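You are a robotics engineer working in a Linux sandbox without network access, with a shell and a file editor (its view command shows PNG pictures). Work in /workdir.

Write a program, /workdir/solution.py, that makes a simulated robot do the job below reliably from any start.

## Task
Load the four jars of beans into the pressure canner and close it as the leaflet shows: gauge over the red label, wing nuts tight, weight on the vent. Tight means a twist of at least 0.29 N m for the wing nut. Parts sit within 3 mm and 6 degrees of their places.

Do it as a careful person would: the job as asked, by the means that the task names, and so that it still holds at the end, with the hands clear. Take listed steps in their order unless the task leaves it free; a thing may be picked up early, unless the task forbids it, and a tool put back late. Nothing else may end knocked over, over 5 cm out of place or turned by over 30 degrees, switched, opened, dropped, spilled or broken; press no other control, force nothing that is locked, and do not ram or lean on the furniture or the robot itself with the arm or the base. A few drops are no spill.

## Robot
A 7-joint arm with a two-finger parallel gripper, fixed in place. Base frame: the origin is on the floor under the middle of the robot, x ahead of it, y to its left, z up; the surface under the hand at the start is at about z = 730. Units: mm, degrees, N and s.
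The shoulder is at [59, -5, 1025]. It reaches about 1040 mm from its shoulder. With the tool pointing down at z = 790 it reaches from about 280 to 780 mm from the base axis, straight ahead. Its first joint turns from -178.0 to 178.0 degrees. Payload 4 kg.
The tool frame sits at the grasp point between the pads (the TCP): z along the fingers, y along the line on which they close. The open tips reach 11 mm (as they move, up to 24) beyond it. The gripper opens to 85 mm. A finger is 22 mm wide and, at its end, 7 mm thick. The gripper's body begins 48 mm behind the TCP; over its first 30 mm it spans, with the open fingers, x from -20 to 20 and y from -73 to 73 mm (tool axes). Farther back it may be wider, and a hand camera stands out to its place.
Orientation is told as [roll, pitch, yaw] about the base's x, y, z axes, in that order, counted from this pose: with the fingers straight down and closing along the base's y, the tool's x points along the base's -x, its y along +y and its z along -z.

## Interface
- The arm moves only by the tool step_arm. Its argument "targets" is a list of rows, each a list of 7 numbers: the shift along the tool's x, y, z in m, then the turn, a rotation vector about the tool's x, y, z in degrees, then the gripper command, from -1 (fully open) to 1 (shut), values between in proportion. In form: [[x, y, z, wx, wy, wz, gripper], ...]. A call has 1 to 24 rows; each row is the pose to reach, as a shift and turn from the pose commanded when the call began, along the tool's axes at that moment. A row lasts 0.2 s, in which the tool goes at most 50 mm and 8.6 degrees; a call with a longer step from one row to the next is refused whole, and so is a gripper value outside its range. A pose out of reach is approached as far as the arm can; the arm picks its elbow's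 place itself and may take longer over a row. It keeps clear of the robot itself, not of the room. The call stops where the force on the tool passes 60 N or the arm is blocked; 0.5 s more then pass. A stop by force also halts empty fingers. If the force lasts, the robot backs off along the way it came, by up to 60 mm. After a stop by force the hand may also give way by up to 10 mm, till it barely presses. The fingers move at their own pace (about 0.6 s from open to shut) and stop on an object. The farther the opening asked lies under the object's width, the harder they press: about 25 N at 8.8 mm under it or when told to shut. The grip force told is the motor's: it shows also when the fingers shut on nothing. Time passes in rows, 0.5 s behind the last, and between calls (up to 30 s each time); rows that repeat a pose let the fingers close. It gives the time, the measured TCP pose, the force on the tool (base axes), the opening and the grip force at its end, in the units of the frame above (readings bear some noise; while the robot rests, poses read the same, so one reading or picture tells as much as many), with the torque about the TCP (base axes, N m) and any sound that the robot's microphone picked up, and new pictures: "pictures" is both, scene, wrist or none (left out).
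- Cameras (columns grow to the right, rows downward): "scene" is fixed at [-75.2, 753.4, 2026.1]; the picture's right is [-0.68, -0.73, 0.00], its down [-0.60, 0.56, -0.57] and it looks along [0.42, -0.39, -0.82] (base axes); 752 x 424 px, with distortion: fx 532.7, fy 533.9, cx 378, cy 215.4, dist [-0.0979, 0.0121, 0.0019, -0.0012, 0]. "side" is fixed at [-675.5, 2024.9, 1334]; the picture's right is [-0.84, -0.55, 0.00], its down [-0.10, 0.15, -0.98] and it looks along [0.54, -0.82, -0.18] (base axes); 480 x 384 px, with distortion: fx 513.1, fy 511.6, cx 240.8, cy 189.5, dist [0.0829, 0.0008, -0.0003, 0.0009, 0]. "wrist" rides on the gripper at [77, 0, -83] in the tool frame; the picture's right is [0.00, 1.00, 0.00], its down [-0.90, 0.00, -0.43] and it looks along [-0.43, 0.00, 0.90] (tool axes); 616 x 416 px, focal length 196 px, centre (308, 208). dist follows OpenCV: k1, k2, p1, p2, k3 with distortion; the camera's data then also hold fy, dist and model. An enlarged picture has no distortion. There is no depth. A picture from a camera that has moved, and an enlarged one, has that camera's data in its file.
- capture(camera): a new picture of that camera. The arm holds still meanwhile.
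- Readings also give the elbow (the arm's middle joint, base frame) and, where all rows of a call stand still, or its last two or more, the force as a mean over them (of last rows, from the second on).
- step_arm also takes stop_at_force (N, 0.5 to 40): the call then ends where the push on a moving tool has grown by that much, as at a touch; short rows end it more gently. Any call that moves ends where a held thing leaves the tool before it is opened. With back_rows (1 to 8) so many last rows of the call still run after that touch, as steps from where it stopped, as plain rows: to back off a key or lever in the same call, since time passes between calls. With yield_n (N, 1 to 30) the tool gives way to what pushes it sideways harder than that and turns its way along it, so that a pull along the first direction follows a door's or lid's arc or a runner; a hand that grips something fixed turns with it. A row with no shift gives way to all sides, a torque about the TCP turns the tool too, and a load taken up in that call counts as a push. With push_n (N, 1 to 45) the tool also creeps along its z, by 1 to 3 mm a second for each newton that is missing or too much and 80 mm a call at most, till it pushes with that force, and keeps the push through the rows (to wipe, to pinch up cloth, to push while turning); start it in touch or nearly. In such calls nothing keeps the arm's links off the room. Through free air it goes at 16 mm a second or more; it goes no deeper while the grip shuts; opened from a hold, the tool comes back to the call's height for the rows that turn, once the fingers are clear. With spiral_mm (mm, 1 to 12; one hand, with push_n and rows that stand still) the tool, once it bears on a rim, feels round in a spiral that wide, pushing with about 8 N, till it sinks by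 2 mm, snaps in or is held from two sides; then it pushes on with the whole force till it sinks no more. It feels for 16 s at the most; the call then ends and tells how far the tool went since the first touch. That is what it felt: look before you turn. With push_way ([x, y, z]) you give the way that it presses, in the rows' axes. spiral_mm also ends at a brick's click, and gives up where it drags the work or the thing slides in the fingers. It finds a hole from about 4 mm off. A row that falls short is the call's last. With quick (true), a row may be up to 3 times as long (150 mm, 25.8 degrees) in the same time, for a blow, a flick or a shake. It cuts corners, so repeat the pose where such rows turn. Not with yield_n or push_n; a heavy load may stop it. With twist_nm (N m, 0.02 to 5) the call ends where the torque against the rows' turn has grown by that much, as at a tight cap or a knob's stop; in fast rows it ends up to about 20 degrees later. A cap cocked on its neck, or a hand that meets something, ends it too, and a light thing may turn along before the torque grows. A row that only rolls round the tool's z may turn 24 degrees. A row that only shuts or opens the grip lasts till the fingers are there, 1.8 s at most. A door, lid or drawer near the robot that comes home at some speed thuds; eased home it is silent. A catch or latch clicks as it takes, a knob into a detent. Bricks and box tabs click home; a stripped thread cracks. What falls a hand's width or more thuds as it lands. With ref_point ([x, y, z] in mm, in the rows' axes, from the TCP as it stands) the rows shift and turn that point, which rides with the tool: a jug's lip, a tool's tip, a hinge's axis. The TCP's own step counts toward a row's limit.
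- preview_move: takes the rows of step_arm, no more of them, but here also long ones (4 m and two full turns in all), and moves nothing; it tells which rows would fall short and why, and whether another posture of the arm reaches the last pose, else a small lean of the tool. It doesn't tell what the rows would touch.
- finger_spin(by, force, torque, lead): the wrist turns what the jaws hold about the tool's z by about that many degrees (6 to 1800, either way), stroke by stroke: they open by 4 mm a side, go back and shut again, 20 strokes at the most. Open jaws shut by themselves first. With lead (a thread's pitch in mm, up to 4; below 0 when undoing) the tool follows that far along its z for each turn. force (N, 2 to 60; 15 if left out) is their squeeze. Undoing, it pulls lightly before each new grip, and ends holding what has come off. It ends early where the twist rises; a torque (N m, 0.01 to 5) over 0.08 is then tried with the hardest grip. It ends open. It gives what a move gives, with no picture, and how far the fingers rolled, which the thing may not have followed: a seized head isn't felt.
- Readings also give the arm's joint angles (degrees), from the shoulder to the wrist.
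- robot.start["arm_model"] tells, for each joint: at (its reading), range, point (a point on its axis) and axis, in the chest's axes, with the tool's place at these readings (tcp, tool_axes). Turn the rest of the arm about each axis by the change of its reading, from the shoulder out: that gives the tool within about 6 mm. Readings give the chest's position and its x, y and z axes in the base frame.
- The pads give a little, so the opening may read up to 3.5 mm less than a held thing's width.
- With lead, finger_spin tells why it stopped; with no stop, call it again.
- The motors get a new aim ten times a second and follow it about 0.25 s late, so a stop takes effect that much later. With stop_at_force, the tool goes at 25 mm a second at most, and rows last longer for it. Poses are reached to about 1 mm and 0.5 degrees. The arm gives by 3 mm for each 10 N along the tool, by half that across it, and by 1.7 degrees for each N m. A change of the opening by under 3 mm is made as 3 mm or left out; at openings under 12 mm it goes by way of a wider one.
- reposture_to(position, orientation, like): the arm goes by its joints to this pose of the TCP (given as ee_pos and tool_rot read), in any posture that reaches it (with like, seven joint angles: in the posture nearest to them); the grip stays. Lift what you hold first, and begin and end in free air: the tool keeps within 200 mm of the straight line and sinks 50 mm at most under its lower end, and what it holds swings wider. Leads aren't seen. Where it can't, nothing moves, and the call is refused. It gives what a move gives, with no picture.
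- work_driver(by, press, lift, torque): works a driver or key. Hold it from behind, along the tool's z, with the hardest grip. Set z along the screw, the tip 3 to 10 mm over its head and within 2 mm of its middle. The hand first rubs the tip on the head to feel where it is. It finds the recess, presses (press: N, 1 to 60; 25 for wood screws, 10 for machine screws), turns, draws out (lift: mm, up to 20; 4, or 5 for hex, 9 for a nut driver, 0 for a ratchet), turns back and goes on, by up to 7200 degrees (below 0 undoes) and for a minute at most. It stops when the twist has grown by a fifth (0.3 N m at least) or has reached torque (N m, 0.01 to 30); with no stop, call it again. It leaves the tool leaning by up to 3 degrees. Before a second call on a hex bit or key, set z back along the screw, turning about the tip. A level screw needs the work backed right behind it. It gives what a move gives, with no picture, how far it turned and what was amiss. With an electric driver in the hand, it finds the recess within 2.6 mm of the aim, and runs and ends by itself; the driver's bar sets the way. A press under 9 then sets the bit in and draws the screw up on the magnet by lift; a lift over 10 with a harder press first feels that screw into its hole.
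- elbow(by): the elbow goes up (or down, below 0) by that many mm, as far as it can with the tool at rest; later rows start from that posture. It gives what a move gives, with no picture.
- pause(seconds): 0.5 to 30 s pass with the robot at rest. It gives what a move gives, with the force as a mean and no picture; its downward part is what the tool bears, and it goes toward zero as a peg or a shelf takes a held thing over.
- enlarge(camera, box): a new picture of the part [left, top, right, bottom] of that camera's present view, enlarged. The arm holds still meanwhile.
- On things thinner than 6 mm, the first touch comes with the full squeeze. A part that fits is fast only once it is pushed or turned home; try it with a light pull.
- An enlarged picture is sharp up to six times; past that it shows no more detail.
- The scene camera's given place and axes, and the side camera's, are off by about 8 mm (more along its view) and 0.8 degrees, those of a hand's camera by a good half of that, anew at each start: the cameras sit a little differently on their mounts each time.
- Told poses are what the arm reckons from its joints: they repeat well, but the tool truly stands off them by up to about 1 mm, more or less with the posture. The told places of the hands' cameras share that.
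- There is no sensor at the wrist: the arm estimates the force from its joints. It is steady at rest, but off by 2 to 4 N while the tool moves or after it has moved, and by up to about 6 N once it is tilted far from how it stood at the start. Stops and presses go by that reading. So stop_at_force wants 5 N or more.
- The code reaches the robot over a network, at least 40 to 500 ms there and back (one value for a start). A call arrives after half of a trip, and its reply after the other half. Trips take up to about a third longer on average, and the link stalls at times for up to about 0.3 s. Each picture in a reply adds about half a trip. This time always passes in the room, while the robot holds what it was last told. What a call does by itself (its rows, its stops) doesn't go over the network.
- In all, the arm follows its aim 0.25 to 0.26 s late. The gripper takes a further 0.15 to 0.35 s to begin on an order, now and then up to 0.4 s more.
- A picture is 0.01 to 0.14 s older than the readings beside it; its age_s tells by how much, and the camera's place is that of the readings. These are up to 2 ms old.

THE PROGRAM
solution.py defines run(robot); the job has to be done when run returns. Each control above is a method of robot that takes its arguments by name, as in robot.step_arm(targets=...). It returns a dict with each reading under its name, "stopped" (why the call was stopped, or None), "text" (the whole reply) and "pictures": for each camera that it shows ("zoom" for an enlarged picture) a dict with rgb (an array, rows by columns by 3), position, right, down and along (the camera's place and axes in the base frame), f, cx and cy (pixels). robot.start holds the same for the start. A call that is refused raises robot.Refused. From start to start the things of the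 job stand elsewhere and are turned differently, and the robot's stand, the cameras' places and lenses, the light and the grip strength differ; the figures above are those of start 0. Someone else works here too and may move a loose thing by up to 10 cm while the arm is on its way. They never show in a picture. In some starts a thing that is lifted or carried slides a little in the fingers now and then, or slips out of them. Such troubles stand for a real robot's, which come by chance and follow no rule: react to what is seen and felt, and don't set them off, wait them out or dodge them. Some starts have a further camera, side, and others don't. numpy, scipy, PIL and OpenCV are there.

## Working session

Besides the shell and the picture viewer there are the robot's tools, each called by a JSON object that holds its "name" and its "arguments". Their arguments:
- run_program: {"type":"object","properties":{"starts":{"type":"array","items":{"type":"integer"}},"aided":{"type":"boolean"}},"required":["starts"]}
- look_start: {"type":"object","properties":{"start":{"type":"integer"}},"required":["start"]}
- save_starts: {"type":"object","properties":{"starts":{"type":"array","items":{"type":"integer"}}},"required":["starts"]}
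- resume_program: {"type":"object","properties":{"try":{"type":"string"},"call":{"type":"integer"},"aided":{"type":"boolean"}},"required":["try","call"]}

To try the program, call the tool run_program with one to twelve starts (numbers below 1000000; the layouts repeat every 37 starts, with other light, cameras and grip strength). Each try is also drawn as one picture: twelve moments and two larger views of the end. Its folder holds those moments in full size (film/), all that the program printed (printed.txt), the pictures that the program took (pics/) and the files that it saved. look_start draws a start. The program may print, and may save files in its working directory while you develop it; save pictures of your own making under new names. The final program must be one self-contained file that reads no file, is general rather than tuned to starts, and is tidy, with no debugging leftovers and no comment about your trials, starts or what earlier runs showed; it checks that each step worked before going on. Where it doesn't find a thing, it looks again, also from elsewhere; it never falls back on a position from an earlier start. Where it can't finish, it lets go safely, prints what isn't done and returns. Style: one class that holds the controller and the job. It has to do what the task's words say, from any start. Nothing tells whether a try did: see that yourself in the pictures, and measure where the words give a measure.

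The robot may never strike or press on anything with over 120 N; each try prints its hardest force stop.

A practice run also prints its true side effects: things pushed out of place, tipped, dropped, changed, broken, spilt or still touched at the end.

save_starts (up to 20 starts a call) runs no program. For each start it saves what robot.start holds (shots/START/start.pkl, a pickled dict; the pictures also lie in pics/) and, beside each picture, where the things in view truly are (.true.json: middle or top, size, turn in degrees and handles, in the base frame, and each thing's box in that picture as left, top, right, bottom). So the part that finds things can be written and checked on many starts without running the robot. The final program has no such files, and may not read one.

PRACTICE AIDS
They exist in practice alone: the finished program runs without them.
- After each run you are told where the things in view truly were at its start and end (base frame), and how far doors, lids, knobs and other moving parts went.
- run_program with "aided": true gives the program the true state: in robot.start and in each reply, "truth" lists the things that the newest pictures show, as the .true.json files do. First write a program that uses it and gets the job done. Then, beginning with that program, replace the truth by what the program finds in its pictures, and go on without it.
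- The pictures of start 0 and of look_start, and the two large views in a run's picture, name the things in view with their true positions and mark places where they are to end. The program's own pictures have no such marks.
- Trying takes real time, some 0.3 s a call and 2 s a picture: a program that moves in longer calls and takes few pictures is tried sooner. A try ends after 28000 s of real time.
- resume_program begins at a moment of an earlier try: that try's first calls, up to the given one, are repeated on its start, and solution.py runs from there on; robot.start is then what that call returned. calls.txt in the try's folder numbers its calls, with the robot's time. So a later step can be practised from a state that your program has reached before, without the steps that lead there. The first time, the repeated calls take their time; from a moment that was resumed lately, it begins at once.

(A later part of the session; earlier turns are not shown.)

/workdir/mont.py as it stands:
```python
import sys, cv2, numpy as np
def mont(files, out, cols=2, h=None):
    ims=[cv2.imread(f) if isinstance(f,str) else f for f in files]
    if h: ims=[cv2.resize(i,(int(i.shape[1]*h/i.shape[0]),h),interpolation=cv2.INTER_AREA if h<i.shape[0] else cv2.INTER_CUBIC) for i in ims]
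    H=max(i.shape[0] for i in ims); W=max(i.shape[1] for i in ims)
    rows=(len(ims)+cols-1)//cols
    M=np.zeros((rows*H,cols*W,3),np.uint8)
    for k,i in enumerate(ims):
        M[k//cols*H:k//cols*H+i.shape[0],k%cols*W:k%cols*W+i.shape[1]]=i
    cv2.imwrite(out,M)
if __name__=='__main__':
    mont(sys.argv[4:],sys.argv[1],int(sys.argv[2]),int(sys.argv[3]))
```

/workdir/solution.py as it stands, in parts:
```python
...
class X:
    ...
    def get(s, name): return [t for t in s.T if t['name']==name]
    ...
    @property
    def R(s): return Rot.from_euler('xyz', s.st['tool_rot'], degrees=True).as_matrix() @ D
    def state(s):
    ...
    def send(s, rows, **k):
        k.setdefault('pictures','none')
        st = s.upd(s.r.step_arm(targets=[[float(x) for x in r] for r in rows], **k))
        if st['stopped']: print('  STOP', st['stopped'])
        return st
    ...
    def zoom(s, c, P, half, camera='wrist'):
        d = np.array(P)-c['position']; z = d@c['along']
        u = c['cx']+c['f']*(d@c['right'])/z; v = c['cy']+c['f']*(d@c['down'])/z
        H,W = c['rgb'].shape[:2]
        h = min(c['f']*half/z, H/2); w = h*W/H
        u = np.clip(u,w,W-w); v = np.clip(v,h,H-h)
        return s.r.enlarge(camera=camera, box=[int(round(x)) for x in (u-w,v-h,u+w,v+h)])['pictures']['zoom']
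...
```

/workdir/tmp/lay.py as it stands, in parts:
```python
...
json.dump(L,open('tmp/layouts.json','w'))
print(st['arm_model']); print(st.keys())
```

View /workdir/tmp/m.png

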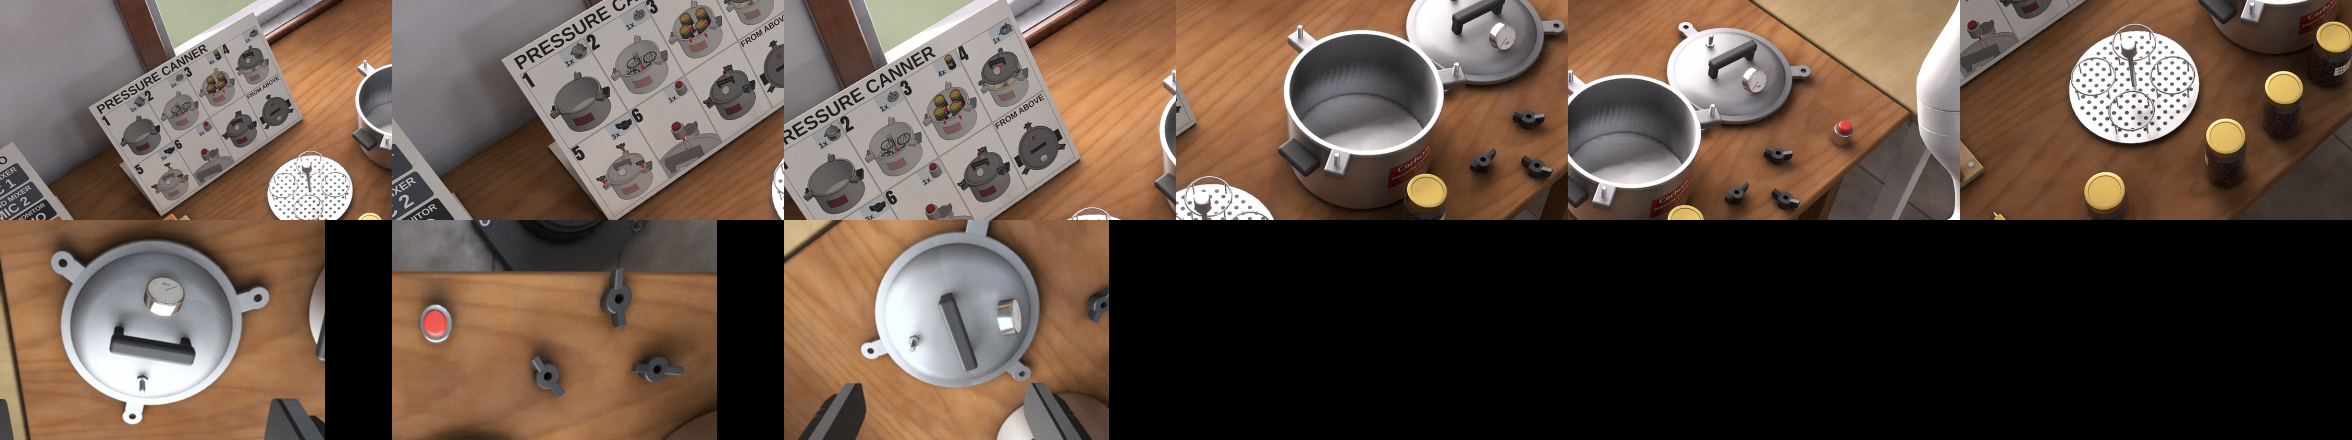

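```bash
cd /workdir; mkdir -p src; cat > src/a_head.py <<'E'
"""Load four jars into the pressure canner and close it as the leaflet shows.

Poses are 4x4 matrices in mm. A thing's frame sits at the middle of its underside. The hand's
frame sits at the TCP, with z back along the fingers and x toward the hand camera.
"""
import itertools
from types import SimpleNamespace

import cv2
import numpy as np
from scipy.optimize import least_squares
from scipy.spatial.transform import Rotation

UP = np.array([0., 0., 1.])
EYE = np.eye(4)
UPPER_ARM, FOREARM, HAND_LENGTH = 420.8, 314.4, 309.5
MAX_REACH, MAX_BEND, MAX_TWIST = 726., 112., 155.
TABLE_HEIGHT = 730.


def wrap(angle, period=360.):
    return (angle + period / 2) % period - period / 2


def toward(angle):
    """Level unit vectors at these bearings."""
    angle = np.radians(angle)
    return np.stack([np.cos(angle), np.sin(angle), np.zeros_like(angle)], -1)


def bearing(vector):
    return np.degrees(np.arctan2(vector[..., 1], vector[..., 0]))


def pose(at=(0, 0, 0), yaw=0., lean=(0, 0, 0)):
    """A pose turned about the vertical by yaw and then by the rotation vector lean."""
    frame = np.eye(4)
    frame[:3, :3] = (cv2.Rodrigues(np.radians(np.array(lean, float)))[0]
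                     @ cv2.Rodrigues(np.radians(yaw) * UP)[0])
    frame[:3, 3] = at
    return frame


def split(frame):
    """The inverse of pose: place, yaw and lean."""
    axis = np.cross(UP, frame[:3, 2])
    size = np.linalg.norm(axis)
    lean = axis / max(size, 1e-9) * np.degrees(np.arctan2(size, frame[2, 2]))
    return frame[:3, 3].copy(), bearing((pose(lean=-lean) @ frame)[:3, 0]), lean


def gap(first, second):
    """The shift and the rotation vector from one pose to another, along the first one's axes."""
    step = np.linalg.inv(first) @ second
    return step[:3, 3], Rotation.from_matrix(step[:3, :3]).as_rotvec(degrees=True)


def raised(frame, height):
    return pose(height * UP) @ frame


def apply(frame, points):
    return np.asarray(points) @ frame[:3, :3].T + frame[:3, 3]


def apart(first, second):
    """The level distance between two poses."""
    return np.hypot(*(first[:2, 3] - second[:2, 3]))

E
cat > src/c_arm.py <<'E'

class Canner:
    """The arm's controller, its sight and the job."""

    def __init__(self, robot):
        self.robot = robot
        self.reading = {}
        self.note(robot.start)
        self.opening = self.reading["width"]
        chest = np.array(self.reading["chest position"])
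        self.shoulder = chest + np.array([*robot.start["arm_model"]["point"][0][:2], 0.])
        self.mount = np.linalg.inv(self.hand) @ self.told_camera(robot.start["pictures"]["wrist"])
        self.mount_error = EYE
        self.table = TABLE_HEIGHT
        self.headroom = 210.
        self.things = []

    # ------------------------------------------------------------------ arm

    def note(self, reply):
        """Keep the readings of a reply; tell whether the call ran to its end."""
        self.reading.update(reply)
        self.hand = pose(self.reading["ee_pos"], 180.)
        self.hand[:3, :3] = Rotation.from_euler(
            "xyz", self.reading["tool_rot"], degrees=True).as_matrix() @ self.hand[:3, :3]
        return not reply["stopped"]

    def azimuth(self, frame):
        return bearing(frame[..., :3, 3] - self.shoulder)

    def posture(self, hand):
        """Reach, wrist bend and wrist twist of the arm at these hand poses, with the elbow up."""
        wrist = hand[..., :3, 3] + HAND_LENGTH * hand[..., :3, 2] - self.shoulder
        reach = np.linalg.norm(wrist, axis=-1)
        fold = (FOREARM ** 2 + reach ** 2 - UPPER_ARM ** 2) / (2 * FOREARM * reach)
        slope = (np.arcsin(wrist[..., 2] / reach) - np.arccos(np.clip(fold, -1, 1)))[..., None]
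        forearm = toward(bearing(wrist)) * np.cos(slope) + UP * np.sin(slope)
        forearm = np.einsum("...i,...ij->...j", forearm, hand[..., :3, :3])
        return reach, np.degrees(np.arccos(np.clip(-forearm[..., 2], -1, 1))), -bearing(forearm)

    def within_reach(self, hand, point):
        """This hand pose, leant toward the robot about a point as far as the arm needs it."""
        axis = toward(bearing(point - self.shoulder) - 90)
        for angle in np.arange(0, 60, .5):
            leant = pose(point, lean=angle * axis) @ pose(-point) @ hand
            reach, bend, _ = self.posture(leant)
            if reach <= MAX_REACH and bend <= MAX_BEND:
                break
        return leant

    def follow(self, path, **guard):
        """Run through these hand poses; tell whether nothing stopped the arm."""
        grip = float(np.clip(1 - 2 * self.opening / 85, -1, 1))
        for first in range(0, len(path), 22):
            rows = []
            for hand in path[first:first + 22]:
                shift, turn = gap(self.hand, hand)
                rows.append([*map(float, np.r_[shift / 1000, turn] * [1, -1, -1, 1, -1, -1]), grip])
            if not self.note(self.robot.step_arm(targets=rows, pictures="none", **guard)):
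                return False
        return True

    def move(self, goal, pivot=EYE, stride=45., **guard):
        """Glide to a hand pose. The pivot, a frame that rides with the hand, keeps a smooth course."""
        ends = [self.hand, goal]
        (start, yaw, lean), (end, end_yaw, end_lean) = (split(hand @ pivot) for hand in ends)
        sides = [self.azimuth(hand) + wrap(split(hand)[1] - self.azimuth(hand)) for hand in ends]
        turn = sides[1] - sides[0] + wrap(end_yaw - yaw - sides[1] + sides[0])
        first, last = (np.array([np.hypot(*p[:2]), bearing(p), p[2]])
                       for p in (start - self.shoulder, end - self.shoulder))
        count = 1
        while True:
            path = []
            for part in np.arange(1, count + 1) / count:
                part -= .1 * np.sin(2 * np.pi * part)
                radius, azimuth, height = first + part * (last - first)
                point = self.shoulder + radius * toward(azimuth) + height * UP
                frame = pose(point, yaw + part * turn, lean + part * (end_lean - lean))
                path.append(self.within_reach(frame @ np.linalg.inv(pivot), point))
            steps = np.linalg.norm([gap(*pair) for pair in zip([self.hand] + path, path)], axis=2)
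            haste = max((steps / [stride, 7.5]).max(), abs(turn) / 7.5 / count)
            if haste <= 1 or count > 100:
                return self.follow(path, **guard)
            count = int(count * haste) + 1

    def travel(self, goal, pivot=EYE):
        """Go to a hand pose by a way that passes over everything on the table."""
        ends = [self.hand, goal]
        way = []
        if apart(self.hand @ pivot, goal @ pivot) > 15 or np.linalg.norm(gap(*ends)[1]) > 12:
            tops = [raised(hand, max(0., self.table + self.headroom - (hand @ pivot)[2, 3]))
                    for hand in ends]
            inner = []
            for hand in tops:
                radius = np.hypot(*((hand @ pivot)[:2, 3] - self.shoulder[:2]))
                shift = (np.clip(radius, 400, 520) - radius) * toward(self.azimuth(hand @ pivot))
                inner.append(pose(shift) @ hand)
            swing = np.linalg.norm(gap(*tops)[1]) > 40
            way = [tops[0], *(inner if swing else []), tops[1]]
        for hand, then in zip(way + [goal], way[1:] + [goal, None]):
            if then is not None and any(np.allclose(hand, other, atol=.01) for other in (self.hand, then)):
                continue
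            if not self.move(hand, pivot):
                raise RuntimeError("the arm was stopped on its way: " + self.reading["stopped"])

    def set_opening(self, width):
        """Drive the fingers to this opening and give the opening that they reach."""
        self.opening = width
        grip = float(np.clip(1 - 2 * width / 85, -1, 1))
        self.note(self.robot.step_arm(targets=[[0, 0, 0, 0, 0, 0, grip]] * 2, pictures="none"))
        return self.reading["width"]

    def straighten(self, hand):
        """Go to a hand pose in free air, with the elbow brought straight up."""
        reach, bend, twist = self.posture(hand)
        like = [float(angle) for angle in (self.azimuth(hand), 15, 0, 85, 0, bend, twist)]
        turn = Rotation.from_matrix((hand @ pose(yaw=180.))[:3, :3]).as_euler("xyz", degrees=True)
        try:
            self.note(self.robot.reposture_to(
                position=hand[:3, 3].tolist(), orientation=turn.tolist(), like=like))
        except self.robot.Refused:
            self.travel(hand)

    # --------------------------------------------------------------- camera

    @staticmethod
    def told_camera(picture):
        camera = pose(picture["position"])
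        axes = np.array([picture[axis] for axis in ("right", "down", "along")]).T
        camera[:3, :3] = Rotation.from_matrix(axes).as_matrix()
        return camera

    def snap(self, point=None, radius=None):
        """A picture of the hand camera: all that it sees, or enlarged around a point."""
        if point is None:
            picture = self.robot.capture(camera="wrist")["pictures"]["wrist"]
        else:
            whole = self.robot.start["pictures"]["wrist"]
            size = np.array(whole["rgb"].shape[1::-1])
            seen = apply(np.linalg.inv(self.hand @ self.mount @ self.mount_error), point)
            depth = max(seen[2], 1.)
            half = size / 2 * np.clip(2 * whole["f"] * radius / depth / size[1], 1 / 6, .98)
            middle = np.clip([whole["cx"], whole["cy"]] + whole["f"] * seen[:2] / depth, half, size - half)
            box = [int(round(edge)) for edge in (*(middle - half), *(middle + half))]
            picture = self.robot.enlarge(camera="wrist", box=box)["pictures"]["zoom"]
        return self.make_view(picture, self.reading["width"])

    def make_view(self, picture, opening):
        camera = self.told_camera(picture)
        return SimpleNamespace(rgb=picture["rgb"], camera=camera, focal=picture["f"], opening=opening,
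                               centre=np.array([picture["cx"], picture["cy"]]) - .5,
                               hand=camera @ np.linalg.inv(self.mount))

    def viewpoint(self, point, distance, side, slant, lift=0.):
        """The hand pose that shows a point from this distance, lift degrees over the picture's middle.

        The camera stands at the bearing side from the point, counted from straight away from the
        robot, and its line of sight to the point slants from the vertical.
        """
        sight = apply(self.mount, distance * np.array([0, -np.sin(np.radians(lift)), np.cos(np.radians(lift))]))
        own_slant = np.degrees(np.arctan2(*(self.mount[[0, 2], 3] - sight[[0, 2]])))
        hand = (pose(point, bearing(point - self.shoulder) + side)
                @ pose(lean=(0, slant - own_slant, 0)) @ pose(-sight))
        return self.within_reach(hand, point)
E
cat > src/dev_collect.py <<'E'

import json
np.set_printoptions(precision=1, suppress=True, linewidth=200)
KIND = {'canner pot': 'pot', 'canner lid': 'lid', 'jar rack': 'rack', 'bean jar': 'jar', 'wing nut': 'nut', 'vent weight': 'weight'}
def true_pose(t):
    k = KIND[t['name']]; c = np.array([*t['centre'][:2], t['foot_top_z'][0]]); y = t['yaw']
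    if k == 'pot': y += 90; c -= 17 * toward(y)
    if k == 'lid': y += 90; c -= 16.5 * toward(y)
    if k == 'rack': y += 45
    return k, pose(c, y)
class Dev(Canner):
    log = []; T = []
    def snap(self, point=None, radius=None, tag=''):
        if point is None: rep = self.robot.capture(camera='wrist')
        v = super().snap(point, radius) if point is not None else self.make_view(rep['pictures']['wrist'], self.reading['width'])
        if point is None:
            self.last = [t for t in rep.get('truth', []) if t['name'] in KIND]
            for t in self.last:
                k, P = true_pose(t)
                if not any(k == kk and apart(P, Q) < 3 for kk, Q in self.T): self.T.append((k, P))
        self.log.append(dict(tag=tag, opening=self.reading['width'], truth=self.last))
        json.dump(self.log, open('log.json', 'w'))
        return v
    def follow(self, path, **g):
        ok = super().follow(path, **g)
        s, t = gap(path[-1], self.hand); r = self.posture(self.hand)
        print('  mv', len(path), 'err', s, t, 'post', np.array(r), 'q', self.reading['joint angles'], self.reading['stopped'] or '')
        return ok
def run(robot):
    c = Dev(robot); c.log = []; c.T = []
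    for i, az in enumerate((85, 55, 25, -5, -35)):
        P = c.shoulder * [1, 1, 0] + 480 * toward(az) + 730 * UP
        H = c.viewpoint(P, 500, 0, 0)
        if i == 0: c.straighten(H); print(c.reading['text'][-400:], c.reading['joint angles'])
        else: c.travel(H)
        c.snap(tag='survey'); c.snap(P + 90 * toward(az), 330, tag='survey2')
    pot = [P for k, P in c.T if k == 'pot'][0]
    P = apply(pot, [0, 0, 145])
    for side, slant, d in ((-135, 30, 330), (-50, 15, 300), (50, 35, 300), (135, 15, 330)):
        c.travel(c.viewpoint(P, d, side, slant, 12)); c.snap(P, 160, tag='calib')
    seen = set()
    for k, T in sorted(c.T, key=lambda t: -c.azimuth(t[1])):
        if k == 'pot' or k in seen and k == 'jar': continue
        seen.add(k)
        h, d, rad = dict(lid=(30, 290, 170), rack=(40, 300, 140), jar=(80, 220, 80), nut=(15, 250, 60), weight=(25, 250, 60))[k]
        P = apply(T, [0, 0, h])
        side = float(np.random.default_rng(int(P[0])).uniform(-120, 120))
        H = c.viewpoint(P, d, side, 15, 5)
        H = raised(H, max(0, 935 - H[2, 3]))
        c.travel(H); c.snap(tag='near ' + k); c.snap(P, rad, tag='near2 ' + k)
E
cat src/a_head.py src/c_arm.py src/dev_collect.py > solution.py; python3 -c "import solution"
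```

```text
(no output)
```

{"name": "run_program", "arguments": {"starts": [19,7], "aided": true}}

```text
start 19: the program ran to its end; ended at 122 s after 73 calls; force stops 0; side effects: none; picture: runs/014_start19/film.png
truly, at the start (base frame, mm): canner pot middle [574.0, 478.0, 813.0], turned -42.0 degrees; jar rack middle [372.0, 693.0, 792.0], turned -24.0 degrees; bean jar middle [153.0, 642.0, 782.0], turned 31.0 degrees; bean jar middle [219.0, 551.0, 782.0], turned -39.0 degrees; bean jar middle [296.0, 507.0, 782.0], turned -23.0 degrees; bean jar middle [317.0, 392.0, 782.0], turned -175.0 degrees; canner lid middle [814.0, 254.0, 768.0], turned -157.0 degrees; vent weight middle [615.0, 145.0, 750.0], turned 76.0 degrees; wing nut middle [471.0, 286.0, 742.0], turned -5.0 degrees; wing nut middle [679.0, 69.0, 742.0], turned -1.0 degrees; wing nut middle [742.0, -1.0, 742.0], turned 66.0 degrees
truly, at the end (base frame, mm): canner pot middle [574.0, 478.0, 813.0], turned -42.0 degrees; jar rack middle [372.0, 693.0, 792.0], turned -24.0 degrees; bean jar middle [153.0, 642.0, 782.0], turned 31.0 degrees; bean jar middle [219.0, 551.0, 782.0], turned -39.0 degrees; bean jar middle [296.0, 507.0, 782.0], turned -23.0 degrees; bean jar middle [317.0, 392.0, 782.0], turned -175.0 degrees; canner lid middle [814.0, 254.0, 768.0], turned -157.0 degrees; vent weight middle [615.0, 145.0, 750.0], turned 76.0 degrees; wing nut middle [471.0, 286.0, 742.0], turned -5.0 degrees; wing nut middle [679.0, 69.0, 742.0], turned -1.0 degrees; wing nut middle [742.0, -1.0, 742.0], turned 66.0 degrees
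5.5  54.4  53.7] q [66.8, 25.1, 5.1, 90.1, -8.5, 54.7, 56.3] 
  mv 8 err [-0.2 -0.1 -0.6] [ 0.1  0.  -0.2] post [725.   88.   49.3] q [65.0, 61.8, 4.6, 19.2, -8.7, 88.3, 50.3] 
  mv 8 err [-0.8 -0.4  0.4] [-0.1 -0.1 -0. ] post [522.9  53.9  53.5] q [65.6, 24.7, 3.5, 90.6, -7.7, 54.0, 55.3] 
  mv 23 err [-0.4  0.8  0.5] [ 0.3 -0.4  0.4] post [517.6  55.8 -27.1] q [59.1, 29.5, 34.8, 92.6, -17.5, 57.9, -9.2] 
  mv 1 err [ 0.2 -0.6  0.1] [-0.1  0.3 -0.1] post [519.4  56.2 -27.5] q [58.7, 30.3, 34.7, 92.2, -17.7, 58.3, -9.4] 
  mv 1 err [ 0.   0.3 -0.1] [ 0.1 -0.1 -0. ] post [521.   56.8 -27.5] q [58.8, 29.9, 34.8, 91.9, -17.5, 58.8, -9.6] 
  mv 13 err [-0.2  0.   0.2] [ 0.1  0.6 -0.3] post [500.1  46.4  53.7] q [29.6, 24.9, 17.5, 96.1, -16.7, 47.8, 63.3] 
  mv 9 err [1.1 0.4 1.2] [-0.2 -0.   0.2] post [724.1  82.3  49.9] q [21.0, 63.2, 16.9, 20.6, -20.3, 83.1, 53.2] 
  mv 9 err [-0.7  0.5  0. ] [ 0.1 -0.4 -0.1] post [496.   45.3  55.3] q [29.3, 24.4, 17.4, 96.9, -17.6, 46.9, 64.8] 
  mv 15 err [-0.6 -1.   0.4] [0.1 0.2 0.1] post [580.8  70.8 123. ] q [13.4, 35.6, 3.4, 76.6, -6.8, 71.0, 124.8] 
  mv 2 err [ 0.3  0.6 -0.9] [ 0.3  0.1 -0. ] post [631.9  77.6 122.1] q [13.2, 43.3, 3.0, 62.3, -6.7, 77.8, 123.6] 
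  mv 1 err [-0.1  0.2  0.7] [-0.3 -0.2  0.1] post [629.5  76.6 122.7] q [12.8, 43.2, 2.8, 62.9, -7.0, 76.8, 124.0] 
  mv 1 err [ 0.2  0.1 -0. ] [-0.   0.1  0. ] post [630.6  77.1 122.6] q [12.8, 43.0, 2.8, 62.5, -7.0, 77.4, 123.9] 
  mv 2 err [-0.4 -0.1  0. ] [-0.1  0.1 -0.1] post [578.4  70.2 123.5] q [13.2, 35.2, 3.6, 77.4, -7.4, 70.3, 125.3] 
  mv 36 err [1.3 0.2 1. ] [-0.3  0.1  0.1] post [547.2  60.3 -39.3] q [36.5, 36.5, 47.6, 86.1, -26.2, 64.8, -14.3] 
  mv 4 err [-0.4 -0.5 -0.3] [ 0.1 -0.   0.1] post [634.4  70.5 -38. ] q [27.2, 47.9, 43.6, 62.5, -29.7, 75.1, -18.0] 
  mv 1 err [0.  0.5 0.1] [ 0.1  0.  -0.3] post [634.3  70.2 -38.5] q [27.2, 48.3, 43.5, 62.7, -29.8, 74.7, -18.5] 
  mv 1 err [ 0.1 -0.2  0.3] [-0.  -0.1 -0.1] post [635.7  70.8 -38.6] q [27.2, 48.0, 43.6, 62.1, -29.6, 75.4, -18.7] 
  mv 4 err [-0.1  0.2  0.1] [ 0.1 -0.2  0. ] post [543.2  59.2 -39.6] q [36.5, 35.9, 47.1, 87.0, -26.1, 63.6, -14.8] 
  mv 19 err [-0.3 -0.8 -0.4] [0.4 0.2 0.2] post [553.7  62.4  60.9] q [10.7, 32.8, 23.1, 84.0, -19.1, 64.6, 72.2] 
  mv 6 err [-0.1  0.3  0.5] [0.1 0.2 0.2] post [701.5  85.6  57.9] q [3.0, 56.6, 20.4, 35.9, -21.7, 87.0, 64.1] 
  mv 1 err [-0.1  0.5 -0.7] [-0.   0.1 -0.3] post [698.5  84.1  57.5] q [3.2, 56.6, 20.4, 37.2, -21.7, 85.7, 63.9]

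start 7: the program ran to its end; ended at 105 s after 69 calls; force stops 0; side effects: none; picture: runs/014_start7/film.png
truly, at the start (base frame, mm): canner pot middle [478.0, 542.0, 813.0], turned 130.0 degrees; jar rack middle [270.0, 794.0, 792.0], turned -156.0 degrees; bean jar middle [61.0, 696.0, 782.0], turned -173.0 degrees; bean jar middle [131.0, 621.0, 782.0], turned -46.0 degrees; bean jar middle [201.0, 527.0, 782.0], turned 105.0 degrees; bean jar middle [278.0, 456.0, 782.0], turned -56.0 degrees; canner lid middle [726.0, 335.0, 768.0], turned -42.0 degrees; vent weight middle [590.0, 166.0, 750.0], turned 150.0 degrees; wing nut middle [454.0, 302.0, 742.0], turned -63.0 degrees; wing nut middle [392.0, 353.0, 742.0], turned 75.0 degrees; wing nut middle [528.0, 249.0, 742.0], turned -86.0 degrees
truly, at the end (base frame, mm): canner pot middle [478.0, 542.0, 813.0], turned 130.0 degrees; jar rack middle [270.0, 794.0, 792.0], turned -156.0 degrees; bean jar middle [61.0, 696.0, 782.0], turned -173.0 degrees; bean jar middle [131.0, 621.0, 782.0], turned -46.0 degrees; bean jar middle [201.0, 527.0, 782.0], turned 105.0 degrees; bean jar middle [278.0, 456.0, 782.0], turned -56.0 degrees; canner lid middle [726.0, 335.0, 768.0], turned -42.0 degrees; vent weight middle [590.0, 166.0, 750.0], turned 150.0 degrees; wing nut middle [454.0, 302.0, 742.0], turned -63.0 degrees; wing nut middle [392.0, 353.0, 742.0], turned 75.0 degrees; wing nut middle [528.0, 249.0, 742.0], turned -86.0 degrees
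0.3 0. ] post [608.6  79.8 133.8] q [36.8, 23.6, -26.9, 68.2, 13.2, 81.0, 125.3] 
  mv 28 err [ 0.8 -0.6 -0.3] [ 0.1 -0.2  0.1] post [542.3  58.8 -33.8] q [91.2, 30.4, -1.2, 86.0, 4.1, 58.9, -34.3] 
  mv 6 err [-0.7  0.7 -0.5] [-0.1  0.1  0.2] post [697.7  82.8 -32.1] q [91.5, 55.6, -0.9, 37.2, 3.6, 82.8, -32.3] 
  mv 1 err [ 0.8 -0.4 -0.3] [0.  0.  0.1] post [696.2  81.9 -32.1] q [91.3, 55.7, -0.9, 37.9, 3.6, 81.9, -32.2] 
  mv 1 err [-0.3  0.   0.8] [ 0.  -0.1  0.1] post [697.3  82.6 -32. ] q [91.4, 55.5, -0.9, 37.2, 3.6, 82.7, -32.2] 
  mv 8 err [-1.1 -0.7 -0.6] [ 0.3  0.4 -0.1] post [724.   79.3 -27.8] q [75.8, 62.4, 0.3, 20.4, 2.0, 79.1, -27.7] 
  mv 10 err [-0.7  1.3  0.3] [-0.  -0.3  0. ] post [483.3  41.5 -31.1] q [75.5, 21.1, -1.3, 99.1, 4.6, 41.6, -31.5] 
  mv 14 err [-0.  -1.3 -0.2] [-0.2 -0.2 -0.3] post [518.7  59.1 -66.6] q [62.3, 27.6, 17.9, 92.0, -3.8, 59.0, -57.7] 
  mv 1 err [-0.6  0.2  0.2] [ 0.1  0.1 -0.1] post [517.   58.2 -66.1] q [61.9, 27.9, 17.5, 92.4, -4.2, 58.1, -57.3] 
  mv 1 err [ 0.2  0.3 -0. ] [-0.  -0.1 -0.1] post [519.2  59.  -66.2] q [62.0, 27.6, 17.6, 91.8, -4.1, 58.9, -57.4] 
  mv 10 err [0.2 0.1 0.3] [0.  0.2 0.2] post [547.5  64.9 -98.9] q [59.5, 32.7, 30.0, 85.7, -11.5, 65.5, -84.1] 
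  mv 1 err [ 0.1  0.4 -0.8] [-0.   0.1 -0.2] post [545.5  64.  -99.5] q [59.5, 33.2, 29.9, 86.1, -11.7, 64.7, -84.4] 
  mv 1 err [ 0.1 -0.6  0.5] [ 0. -0. -0.] post [547.5  64.9 -99.4] q [59.6, 32.7, 30.0, 85.6, -11.5, 65.7, -84.5] 
  mv 39 err [ 0.1 -0.5 -0.2] [ 0.  -0.1  0.2] post [568.1  67.   97.9] q [13.8, 35.3, -17.7, 79.3, 5.0, 66.9, 89.4] 
  mv 1 err [-0.4 -0.  -0.1] [ 0.  -0.1  0.2] post [576.5  67.9  97.8] q [14.2, 36.5, -17.5, 77.1, 5.2, 67.9, 89.4] 
  mv 1 err [ 0.7  0.3 -0.6] [ 0.1 -0.1 -0.3] post [574.4  67.1  97.3] q [14.3, 36.7, -17.4, 77.7, 5.2, 67.1, 88.9] 
  mv 1 err [-0.1  0.1  0.3] [-0.1 -0.  -0. ] post [576.   67.9  97.2] q [14.3, 36.3, -17.5, 77.3, 5.1, 67.8, 88.9] 
  mv 1 err [-0.4 -0.4  0. ] [-0.1 -0.  -0. ] post [567.9  66.9  97.4] q [13.9, 35.2, -17.7, 79.4, 5.0, 66.8, 88.9] 
  mv 18 err [0.3 0.8 0.3] [-0.  0.  0.] post [532.2  56.   15. ] q [27.1, 27.8, 2.4, 88.4, -3.1, 56.2, 16.4] 
  mv 8 err [-0.4 -0.  -0.5] [0.  0.1 0.1] post [723.9  89.4  14.1] q [26.2, 62.5, 3.1, 20.4, -4.1, 89.4, 14.7] 
  mv 8 err [0.3 0.6 0.6] [-0.  -0.2 -0.4] post [577.  64.  53.] q [12.6, 35.2, -3.3, 77.5, -2.8, 63.9, 51.6] 
  mv 1 err [-0.5 -0.6 -0.5] [0.1 0.4 0.1] post [577.7  63.9  53.3] q [12.8, 35.9, -3.2, 77.3, -2.3, 63.8, 51.9]
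```

```bash
cd /workdir; python3 - <<'E'
import re
s=open('src/c_arm.py').read()
s=s.replace("""                shift, turn = gap(self.hand, hand)
                rows.append([*map(float, np.r_[shift / 1000, turn] * [1, -1, -1, 1, -1, -1]), grip])
            if not self.note(self.robot.step_arm(targets=rows, pictures="none", **guard)):
                return False
""","""                shift, turn = gap(self.aim, hand)
                rows.append([*map(float, np.r_[shift / 1000, turn] * [1, -1, -1, 1, -1, -1]), grip])
            done = self.note(self.robot.step_arm(targets=rows, pictures="none", **guard))
            shift, turn = np.linalg.norm(gap(hand, self.hand), axis=1)
            self.aim = hand if done and shift < 2.5 and turn < 1.2 else self.hand
            if not done:
                return False
""")
s=s.replace("""        self.opening = self.reading["width"]
""","""        self.aim = self.hand
        self.opening = self.reading["width"]
""")
s=s.replace("""orientation=turn.tolist(), like=like))
""","""orientation=turn.tolist(), like=like))
            self.aim = hand
""")
s=s.replace("""        for hand, then in zip(way + [goal], way[1:] + [goal, None]):
            if then is not None and any(np.allclose(hand, other, atol=.01) for other in (self.hand, then)):
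                continue
""","""        for hand in way + [goal]:
            if hand is not goal and any(alike(hand, other, 8, 3) for other in (self.hand, goal)):
                continue
""")
open('src/c_arm.py','w').write(s)
s=open('src/a_head.py').read()
s=s.replace('''def raised(''','''def alike(first, second, shift, turn):
    return bool(np.all(np.linalg.norm(gap(first, second), axis=1) <= [shift, turn]))


def raised(''')
open('src/a_head.py','w').write(s)
s=open('src/dev_collect.py').read()
s=s.replace("print('  mv', len(path), 'err', s, t, 'post', np.array(r), 'q', self.reading['joint angles'], self.reading['stopped'] or '')","self.E.append([len(path), *s, *t]); json.dump(self.E, open('err.json','w'))\n        if not ok: print(self.reading['stopped'])").replace("c.log = []; c.T = []","c.log = []; c.T = []; c.E = []").replace("print(c.reading['text'][-400:], c.reading['joint angles'])","print(c.reading['joint angles'])")
open('src/dev_collect.py','w').write(s)
E
cat src/a_head.py src/c_arm.py src/dev_collect.py > solution.py; python3 -c "import solution"; ls runs/014_start7; grep mv runs/014_start*/printed.txt | sed 's/.*err//; s/post.*//; s/[][]/ /g' | python3 -c "
import sys,numpy as np
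a=np.loadtxt(sys.stdin); print(a.mean(0).round(2),a.std(0).round(2))"; python3 mont.py tmp/m.png 4 330 $(ls runs/014_start7/pics/*.png | tail -n +4 | head -16)
```

```text
calls.txt
film
film.png
log.json
pics
printed.txt
solution.py
[-0.06 -0.01  0.06  0.02  0.02 -0.01] [0.5  0.47 0.54 0.16 0.19 0.16]
```

{"name": "run_program", "arguments": {"starts": [0,1,2,3,4,5,6,8,9], "aided": true}}

```text
start 0: the program ran to its end; ended at 88 s after 53 calls; force stops 0; side effects: none; picture: runs/015_start0/film.png
truly, at the start (base frame, mm): canner pot middle [577.0, 65.0, 813.0], turned -90.0 degrees; jar rack middle [585.0, 339.0, 792.0], turned -86.0 degrees; bean jar middle [437.0, 503.0, 782.0], turned 96.0 degrees; bean jar middle [399.0, 99.0, 782.0], turned -88.0 degrees; bean jar middle [388.0, 329.0, 782.0], turned 128.0 degrees; bean jar middle [388.0, 215.0, 782.0], turned 66.0 degrees; canner lid middle [616.0, -240.0, 768.0], turned -101.0 degrees; vent weight middle [375.0, -274.0, 750.0], turned -52.0 degrees; wing nut middle [414.0, -49.0, 742.0], turned 86.0 degrees; wing nut middle [353.0, -100.0, 742.0], turned -166.0 degrees; wing nut middle [421.0, -160.0, 742.0], turned 42.0 degrees
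truly, at the end (base frame, mm): canner pot middle [577.0, 65.0, 813.0], turned -90.0 degrees; jar rack middle [585.0, 339.0, 792.0], turned -86.0 degrees; bean jar middle [437.0, 503.0, 782.0], turned 96.0 degrees; bean jar middle [399.0, 99.0, 782.0], turned -88.0 degrees; bean jar middle [388.0, 329.0, 782.0], turned 128.0 degrees; bean jar middle [388.0, 215.0, 782.0], turned 66.0 degrees; canner lid middle [616.0, -240.0, 768.0], turned -101.0 degrees; vent weight middle [375.0, -274.0, 750.0], turned -52.0 degrees; wing nut middle [414.0, -49.0, 742.0], turned 86.0 degrees; wing nut middle [353.0, -100.0, 742.0], turned -166.0 degrees; wing nut middle [421.0, -160.0, 742.0], turned 42.0 degrees
[62.9, 1.0, -22.3, 96.9, 0.5, 56.8, -0.3]

start 1: the program ran to its end; ended at 101 s after 64 calls; force stops 0; side effects: none; picture: runs/015_start1/film.png
truly, at the start (base frame, mm): canner pot middle [505.0, 535.0, 813.0], turned -45.0 degrees; jar rack middle [297.0, 764.0, 792.0], turned -66.0 degrees; bean jar middle [145.0, 615.0, 782.0], turned 44.0 degrees; bean jar middle [240.0, 536.0, 782.0], turned -84.0 degrees; bean jar middle [413.0, 357.0, 782.0], turned 55.0 degrees; bean jar middle [327.0, 428.0, 782.0], turned -140.0 degrees; canner lid middle [738.0, 349.0, 768.0], turned -46.0 degrees; vent weight middle [660.0, 126.0, 750.0], turned -31.0 degrees; wing nut middle [478.0, 263.0, 742.0], turned -59.0 degrees; wing nut middle [560.0, 283.0, 742.0], turned -6.0 degrees; wing nut middle [613.0, 227.0, 742.0], turned 0.0 degrees
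truly, at the end (base frame, mm): canner pot middle [505.0, 535.0, 813.0], turned -45.0 degrees; jar rack middle [297.0, 764.0, 792.0], turned -66.0 degrees; bean jar middle [145.0, 615.0, 782.0], turned 44.0 degrees; bean jar middle [240.0, 536.0, 782.0], turned -84.0 degrees; bean jar middle [413.0, 357.0, 782.0], turned 55.0 degrees; bean jar middle [327.0, 428.0, 782.0], turned -140.0 degrees; canner lid middle [738.0, 349.0, 768.0], turned -46.0 degrees; vent weight middle [660.0, 126.0, 750.0], turned -31.0 degrees; wing nut middle [478.0, 263.0, 742.0], turned -59.0 degrees; wing nut middle [560.0, 283.0, 742.0], turned -6.0 degrees; wing nut middle [613.0, 227.0, 742.0], turned 0.0 degrees
[61.1, 0.9, -23.9, 96.3, 0.2, 57.5, 0.1]

start 2: the program ran to its end; ended at 98 s after 64 calls; force stops 0; side effects: none; picture: runs/015_start2/film.png
truly, at the start (base frame, mm): canner pot middle [558.0, 357.0, 813.0], turned -48.0 degrees; jar rack middle [368.0, 591.0, 792.0], turned -30.0 degrees; bean jar middle [100.0, 538.0, 782.0], turned -3.0 degrees; bean jar middle [425.0, 217.0, 782.0], turned -94.0 degrees; bean jar middle [245.0, 369.0, 782.0], turned -31.0 degrees; bean jar middle [306.0, 307.0, 782.0], turned -40.0 degrees; canner lid middle [867.0, 202.0, 768.0], turned 149.0 degrees; vent weight middle [746.0, -4.0, 750.0], turned 123.0 degrees; wing nut middle [629.0, 117.0, 742.0], turned -26.0 degrees; wing nut middle [653.0, -17.0, 742.0], turned 131.0 degrees; wing nut middle [602.0, 21.0, 742.0], turned 50.0 degrees
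truly, at the end (base frame, mm): canner pot middle [558.0, 357.0, 813.0], turned -48.0 degrees; jar rack middle [368.0, 591.0, 792.0], turned -30.0 degrees; bean jar middle [100.0, 538.0, 782.0], turned -3.0 degrees; bean jar middle [425.0, 217.0, 782.0], turned -94.0 degrees; bean jar middle [245.0, 369.0, 782.0], turned -31.0 degrees; bean jar middle [306.0, 307.0, 782.0], turned -40.0 degrees; canner lid middle [867.0, 202.0, 768.0], turned 149.0 degrees; vent weight middle [746.0, -4.0, 750.0], turned 123.0 degrees; wing nut middle [629.0, 117.0, 742.0], turned -26.0 degrees; wing nut middle [653.0, -17.0, 742.0], turned 131.0 degrees; wing nut middle [602.0, 21.0, 742.0], turned 50.0 degrees
[66.0, 0.7, -19.3, 97.3, 0.4, 56.4, -0.1]

start 3: the program ran to its end; ended at 94 s after 58 calls; force stops 0; side effects: none; picture: runs/015_start3/film.png
truly, at the start (base frame, mm): canner pot middle [468.0, 372.0, 813.0], turned -40.0 degrees; jar rack middle [283.0, 565.0, 792.0], turned -47.0 degrees; bean jar middle [87.0, 601.0, 782.0], turned -165.0 degrees; bean jar middle [56.0, 470.0, 782.0], turned 99.0 degrees; bean jar middle [159.0, 382.0, 782.0], turned -28.0 degrees; bean jar middle [251.0, 318.0, 782.0], turned -20.0 degrees; canner lid middle [747.0, 153.0, 768.0], turned -91.0 degrees; vent weight middle [612.0, -63.0, 750.0], turned 36.0 degrees; wing nut middle [309.0, 269.0, 742.0], turned -161.0 degrees; wing nut middle [415.0, 124.0, 742.0], turned 3.0 degrees; wing nut middle [544.0, 38.0, 742.0], turned 156.0 degrees
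truly, at the end (base frame, mm): canner pot middle [468.0, 372.0, 813.0], turned -40.0 degrees; jar rack middle [283.0, 565.0, 792.0], turned -47.0 degrees; bean jar middle [87.0, 601.0, 782.0], turned -165.0 degrees; bean jar middle [56.0, 470.0, 782.0], turned 99.0 degrees; bean jar middle [159.0, 382.0, 782.0], turned -28.0 degrees; bean jar middle [251.0, 318.0, 782.0], turned -20.0 degrees; canner lid middle [747.0, 153.0, 768.0], turned -91.0 degrees; vent weight middle [612.0, -63.0, 750.0], turned 36.0 degrees; wing nut middle [309.0, 269.0, 742.0], turned -161.0 degrees; wing nut middle [415.0, 124.0, 742.0], turned 3.0 degrees; wing nut middle [544.0, 38.0, 742.0], turned 156.0 degrees
[56.0, 1.1, -29.3, 97.1, 0.6, 56.7, -0.4]

start 4: the program crashed; ended at 53 s after 29 calls; force stops 0; side effects: none; picture: runs/015_start4/film.png
truly, at the start (base frame, mm): canner pot middle [421.0, 457.0, 813.0], turned -45.0 degrees; jar rack middle [219.0, 693.0, 792.0], turned 148.0 degrees; bean jar middle [-10.0, 656.0, 782.0], turned -120.0 degrees; bean jar middle [93.0, 570.0, 782.0], turned -19.0 degrees; bean jar middle [160.0, 508.0, 782.0], turned -28.0 degrees; bean jar middle [247.0, 392.0, 782.0], turned -19.0 degrees; canner lid middle [774.0, 320.0, 768.0], turned -101.0 degrees; vent weight middle [557.0, 210.0, 750.0], turned -40.0 degrees; wing nut middle [309.0, 287.0, 742.0], turned -44.0 degrees; wing nut middle [487.0, 284.0, 742.0], turned 40.0 degrees; wing nut middle [443.0, 217.0, 742.0], turned 34.0 degrees
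truly, at the end (base frame, mm): canner pot middle [421.0, 457.0, 813.0], turned -45.0 degrees; jar rack middle [219.0, 693.0, 792.0], turned 148.0 degrees; bean jar middle [-10.0, 656.0, 782.0], turned -120.0 degrees; bean jar middle [93.0, 570.0, 782.0], turned -19.0 degrees; bean jar middle [160.0, 508.0, 782.0], turned -28.0 degrees; bean jar middle [247.0, 392.0, 782.0], turned -19.0 degrees; canner lid middle [774.0, 320.0, 768.0], turned -101.0 degrees; vent weight middle [557.0, 210.0, 750.0], turned -40.0 degrees; wing nut middle [309.0, 287.0, 742.0], turned -44.0 degrees; wing nut middle [487.0, 284.0, 742.0], turned 40.0 degrees; wing nut middle [443.0, 217.0, 742.0], turned 34.0 degrees
[60.7, 1.3, -24.4, 96.6, 0.7, 57.0, 0.1]
Traceback (most recent call last):
  File "solution.py", line 290, in run
    side = float(np.random.default_rng(int(P[0])).uniform(-120, 120))
                 ~~~~~~~~~~~~~~~~~~~~~^^^^^^^^^^^
  File "numpy/random/_generator.pyx", line 5082, in numpy.random._generator.default_rng
  File "numpy/random/_pcg64.pyx", line 123, in numpy.random._pcg64.PCG64.__init__
  File "numpy/random/bit_generator.pyx", line 535, in numpy.random.bit_generator.BitGenerator.__init__
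  File "numpy/random/bit_generator.pyx", line 315, in numpy.random.bit_generator.SeedSequence.__init__
  File "numpy/random/bit_generator.pyx", line 389, in numpy.random.bit_generator.SeedSequence.get_assembled_entropy
  File "numpy/random/bit_generator.pyx", line 140, in numpy.random.bit_generator._coerce_to_uint32_array
  File "numpy/random/bit_generator.pyx", line 70, in numpy.random.bit_generator._int_to_uint32_array
ValueError: expected non-negative integer

start 5: the program ran to its end; ended at 89 s after 60 calls; force stops 0; side effects: none; picture: runs/015_start5/film.png
truly, at the start (base frame, mm): canner pot middle [510.0, 472.0, 813.0], turned -49.0 degrees; jar rack middle [252.0, 714.0, 792.0], turned -124.0 degrees; bean jar middle [38.0, 639.0, 782.0], turned 30.0 degrees; bean jar middle [144.0, 553.0, 782.0], turned -46.0 degrees; bean jar middle [238.0, 487.0, 782.0], turned -41.0 degrees; bean jar middle [289.0, 417.0, 782.0], turned 25.0 degrees; canner lid middle [752.0, 272.0, 768.0], turned -130.0 degrees; vent weight middle [693.0, 21.0, 750.0], turned -141.0 degrees; wing nut middle [545.0, 195.0, 742.0], turned 104.0 degrees; wing nut middle [360.0, 346.0, 742.0], turned -11.0 degrees; wing nut middle [537.0, 106.0, 742.0], turned 119.0 degrees
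truly, at the end (base frame, mm): canner pot middle [510.0, 472.0, 813.0], turned -49.0 degrees; jar rack middle [252.0, 714.0, 792.0], turned -124.0 degrees; bean jar middle [38.0, 639.0, 782.0], turned 30.0 degrees; bean jar middle [144.0, 553.0, 782.0], turned -46.0 degrees; bean jar middle [238.0, 487.0, 782.0], turned -41.0 degrees; bean jar middle [289.0, 417.0, 782.0], turned 25.0 degrees; canner lid middle [752.0, 272.0, 768.0], turned -130.0 degrees; vent weight middle [693.0, 21.0, 750.0], turned -141.0 degrees; wing nut middle [545.0, 195.0, 742.0], turned 104.0 degrees; wing nut middle [360.0, 346.0, 742.0], turned -11.0 degrees; wing nut middle [537.0, 106.0, 742.0], turned 119.0 degrees
[77.2, 0.6, -7.8, 97.0, 0.0, 57.2, -0.1]

start 6: the program ran to its end; ended at 106 s after 61 calls; force stops 0; side effects: none; picture: runs/015_start6/film.png
truly, at the start (base frame, mm): canner pot middle [519.0, 399.0, 813.0], turned -42.0 degrees; jar rack middle [298.0, 568.0, 792.0], turned -48.0 degrees; bean jar middle [152.0, 672.0, 782.0], turned -92.0 degrees; bean jar middle [181.0, 461.0, 782.0], turned -63.0 degrees; bean jar middle [397.0, 226.0, 782.0], turned -157.0 degrees; bean jar middle [247.0, 388.0, 782.0], turned -14.0 degrees; canner lid middle [880.0, 262.0, 768.0], turned 12.0 degrees; vent weight middle [658.0, -92.0, 750.0], turned -32.0 degrees; wing nut middle [464.0, 143.0, 742.0], turned -99.0 degrees; wing nut middle [712.0, 79.0, 742.0], turned 118.0 degrees; wing nut middle [611.0, 206.0, 742.0], turned -174.0 degrees
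truly, at the end (base frame, mm): canner pot middle [519.0, 399.0, 813.0], turned -42.0 degrees; jar rack middle [298.0, 568.0, 792.0], turned -48.0 degrees; bean jar middle [152.0, 672.0, 782.0], turned -92.0 degrees; bean jar middle [181.0, 461.0, 782.0], turned -63.0 degrees; bean jar middle [397.0, 226.0, 782.0], turned -157.0 degrees; bean jar middle [247.0, 388.0, 782.0], turned -14.0 degrees; canner lid middle [880.0, 262.0, 768.0], turned 12.0 degrees; vent weight middle [658.0, -92.0, 750.0], turned -32.0 degrees; wing nut middle [464.0, 143.0, 742.0], turned -99.0 degrees; wing nut middle [712.0, 79.0, 742.0], turned 118.0 degrees; wing nut middle [611.0, 206.0, 742.0], turned -174.0 degrees
[57.8, 1.2, -27.4, 96.7, 0.9, 56.9, -0.5]

start 8: the program ran to its end; ended at 100 s after 63 calls; force stops 0; side effects: none; picture: runs/015_start8/film.png
truly, at the start (base frame, mm): canner pot middle [493.0, 401.0, 813.0], turned 52.0 degrees; jar rack middle [313.0, 625.0, 792.0], turned -40.0 degrees; bean jar middle [78.0, 539.0, 782.0], turned -92.0 degrees; bean jar middle [149.0, 485.0, 782.0], turned -38.0 degrees; bean jar middle [219.0, 422.0, 782.0], turned -9.0 degrees; bean jar middle [312.0, 274.0, 782.0], turned -178.0 degrees; canner lid middle [790.0, 249.0, 768.0], turned -32.0 degrees; vent weight middle [749.0, 12.0, 750.0], turned -26.0 degrees; wing nut middle [395.0, 234.0, 742.0], turned 131.0 degrees; wing nut middle [570.0, 162.0, 742.0], turned -131.0 degrees; wing nut middle [540.0, 88.0, 742.0], turned 90.0 degrees
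truly, at the end (base frame, mm): canner pot middle [493.0, 401.0, 813.0], turned 52.0 degrees; jar rack middle [313.0, 625.0, 792.0], turned -40.0 degrees; bean jar middle [78.0, 539.0, 782.0], turned -92.0 degrees; bean jar middle [149.0, 485.0, 782.0], turned -38.0 degrees; bean jar middle [219.0, 422.0, 782.0], turned -9.0 degrees; bean jar middle [312.0, 274.0, 782.0], turned -178.0 degrees; canner lid middle [790.0, 249.0, 768.0], turned -32.0 degrees; vent weight middle [749.0, 12.0, 750.0], turned -26.0 degrees; wing nut middle [395.0, 234.0, 742.0], turned 131.0 degrees; wing nut middle [570.0, 162.0, 742.0], turned -131.0 degrees; wing nut middle [540.0, 88.0, 742.0], turned 90.0 degrees; stained sealing ring middle [1080.0, -185.0, 738.0], turned -45.0 degrees
[80.3, 0.4, -4.3, 97.4, -0.4, 56.8, 0.4]

start 9: the program ran to its end; ended at 81 s after 57 calls; force stops 0; side effects: none; picture: runs/015_start9/film.png
truly, at the start (base frame, mm): canner pot middle [427.0, 478.0, 813.0], turned -43.0 degrees; jar rack middle [189.0, 748.0, 792.0], turned -143.0 degrees; bean jar middle [8.0, 669.0, 782.0], turned 132.0 degrees; bean jar middle [77.0, 583.0, 782.0], turned 21.0 degrees; bean jar middle [163.0, 515.0, 782.0], turned -143.0 degrees; bean jar middle [206.0, 401.0, 782.0], turned 94.0 degrees; canner lid middle [704.0, 276.0, 768.0], turned 3.0 degrees; vent weight middle [642.0, 19.0, 750.0], turned 163.0 degrees; wing nut middle [271.0, 358.0, 742.0], turned -120.0 degrees; wing nut middle [355.0, 300.0, 742.0], turned 92.0 degrees; wing nut middle [570.0, 5.0, 742.0], turned 164.0 degrees
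truly, at the end (base frame, mm): canner pot middle [427.0, 478.0, 813.0], turned -43.0 degrees; jar rack middle [189.0, 748.0, 792.0], turned -143.0 degrees; bean jar middle [8.0, 669.0, 782.0], turned 132.0 degrees; bean jar middle [77.0, 583.0, 782.0], turned 21.0 degrees; bean jar middle [163.0, 515.0, 782.0], turned -143.0 degrees; bean jar middle [206.0, 401.0, 782.0], turned 94.0 degrees; canner lid middle [704.0, 276.0, 768.0], turned 3.0 degrees; vent weight middle [642.0, 19.0, 750.0], turned 163.0 degrees; wing nut middle [271.0, 358.0, 742.0], turned -120.0 degrees; wing nut middle [355.0, 300.0, 742.0], turned 92.0 degrees; wing nut middle [570.0, 5.0, 742.0], turned 164.0 degrees
[63.3, 0.6, -21.6, 97.4, 0.5, 56.5, 0.0]
```

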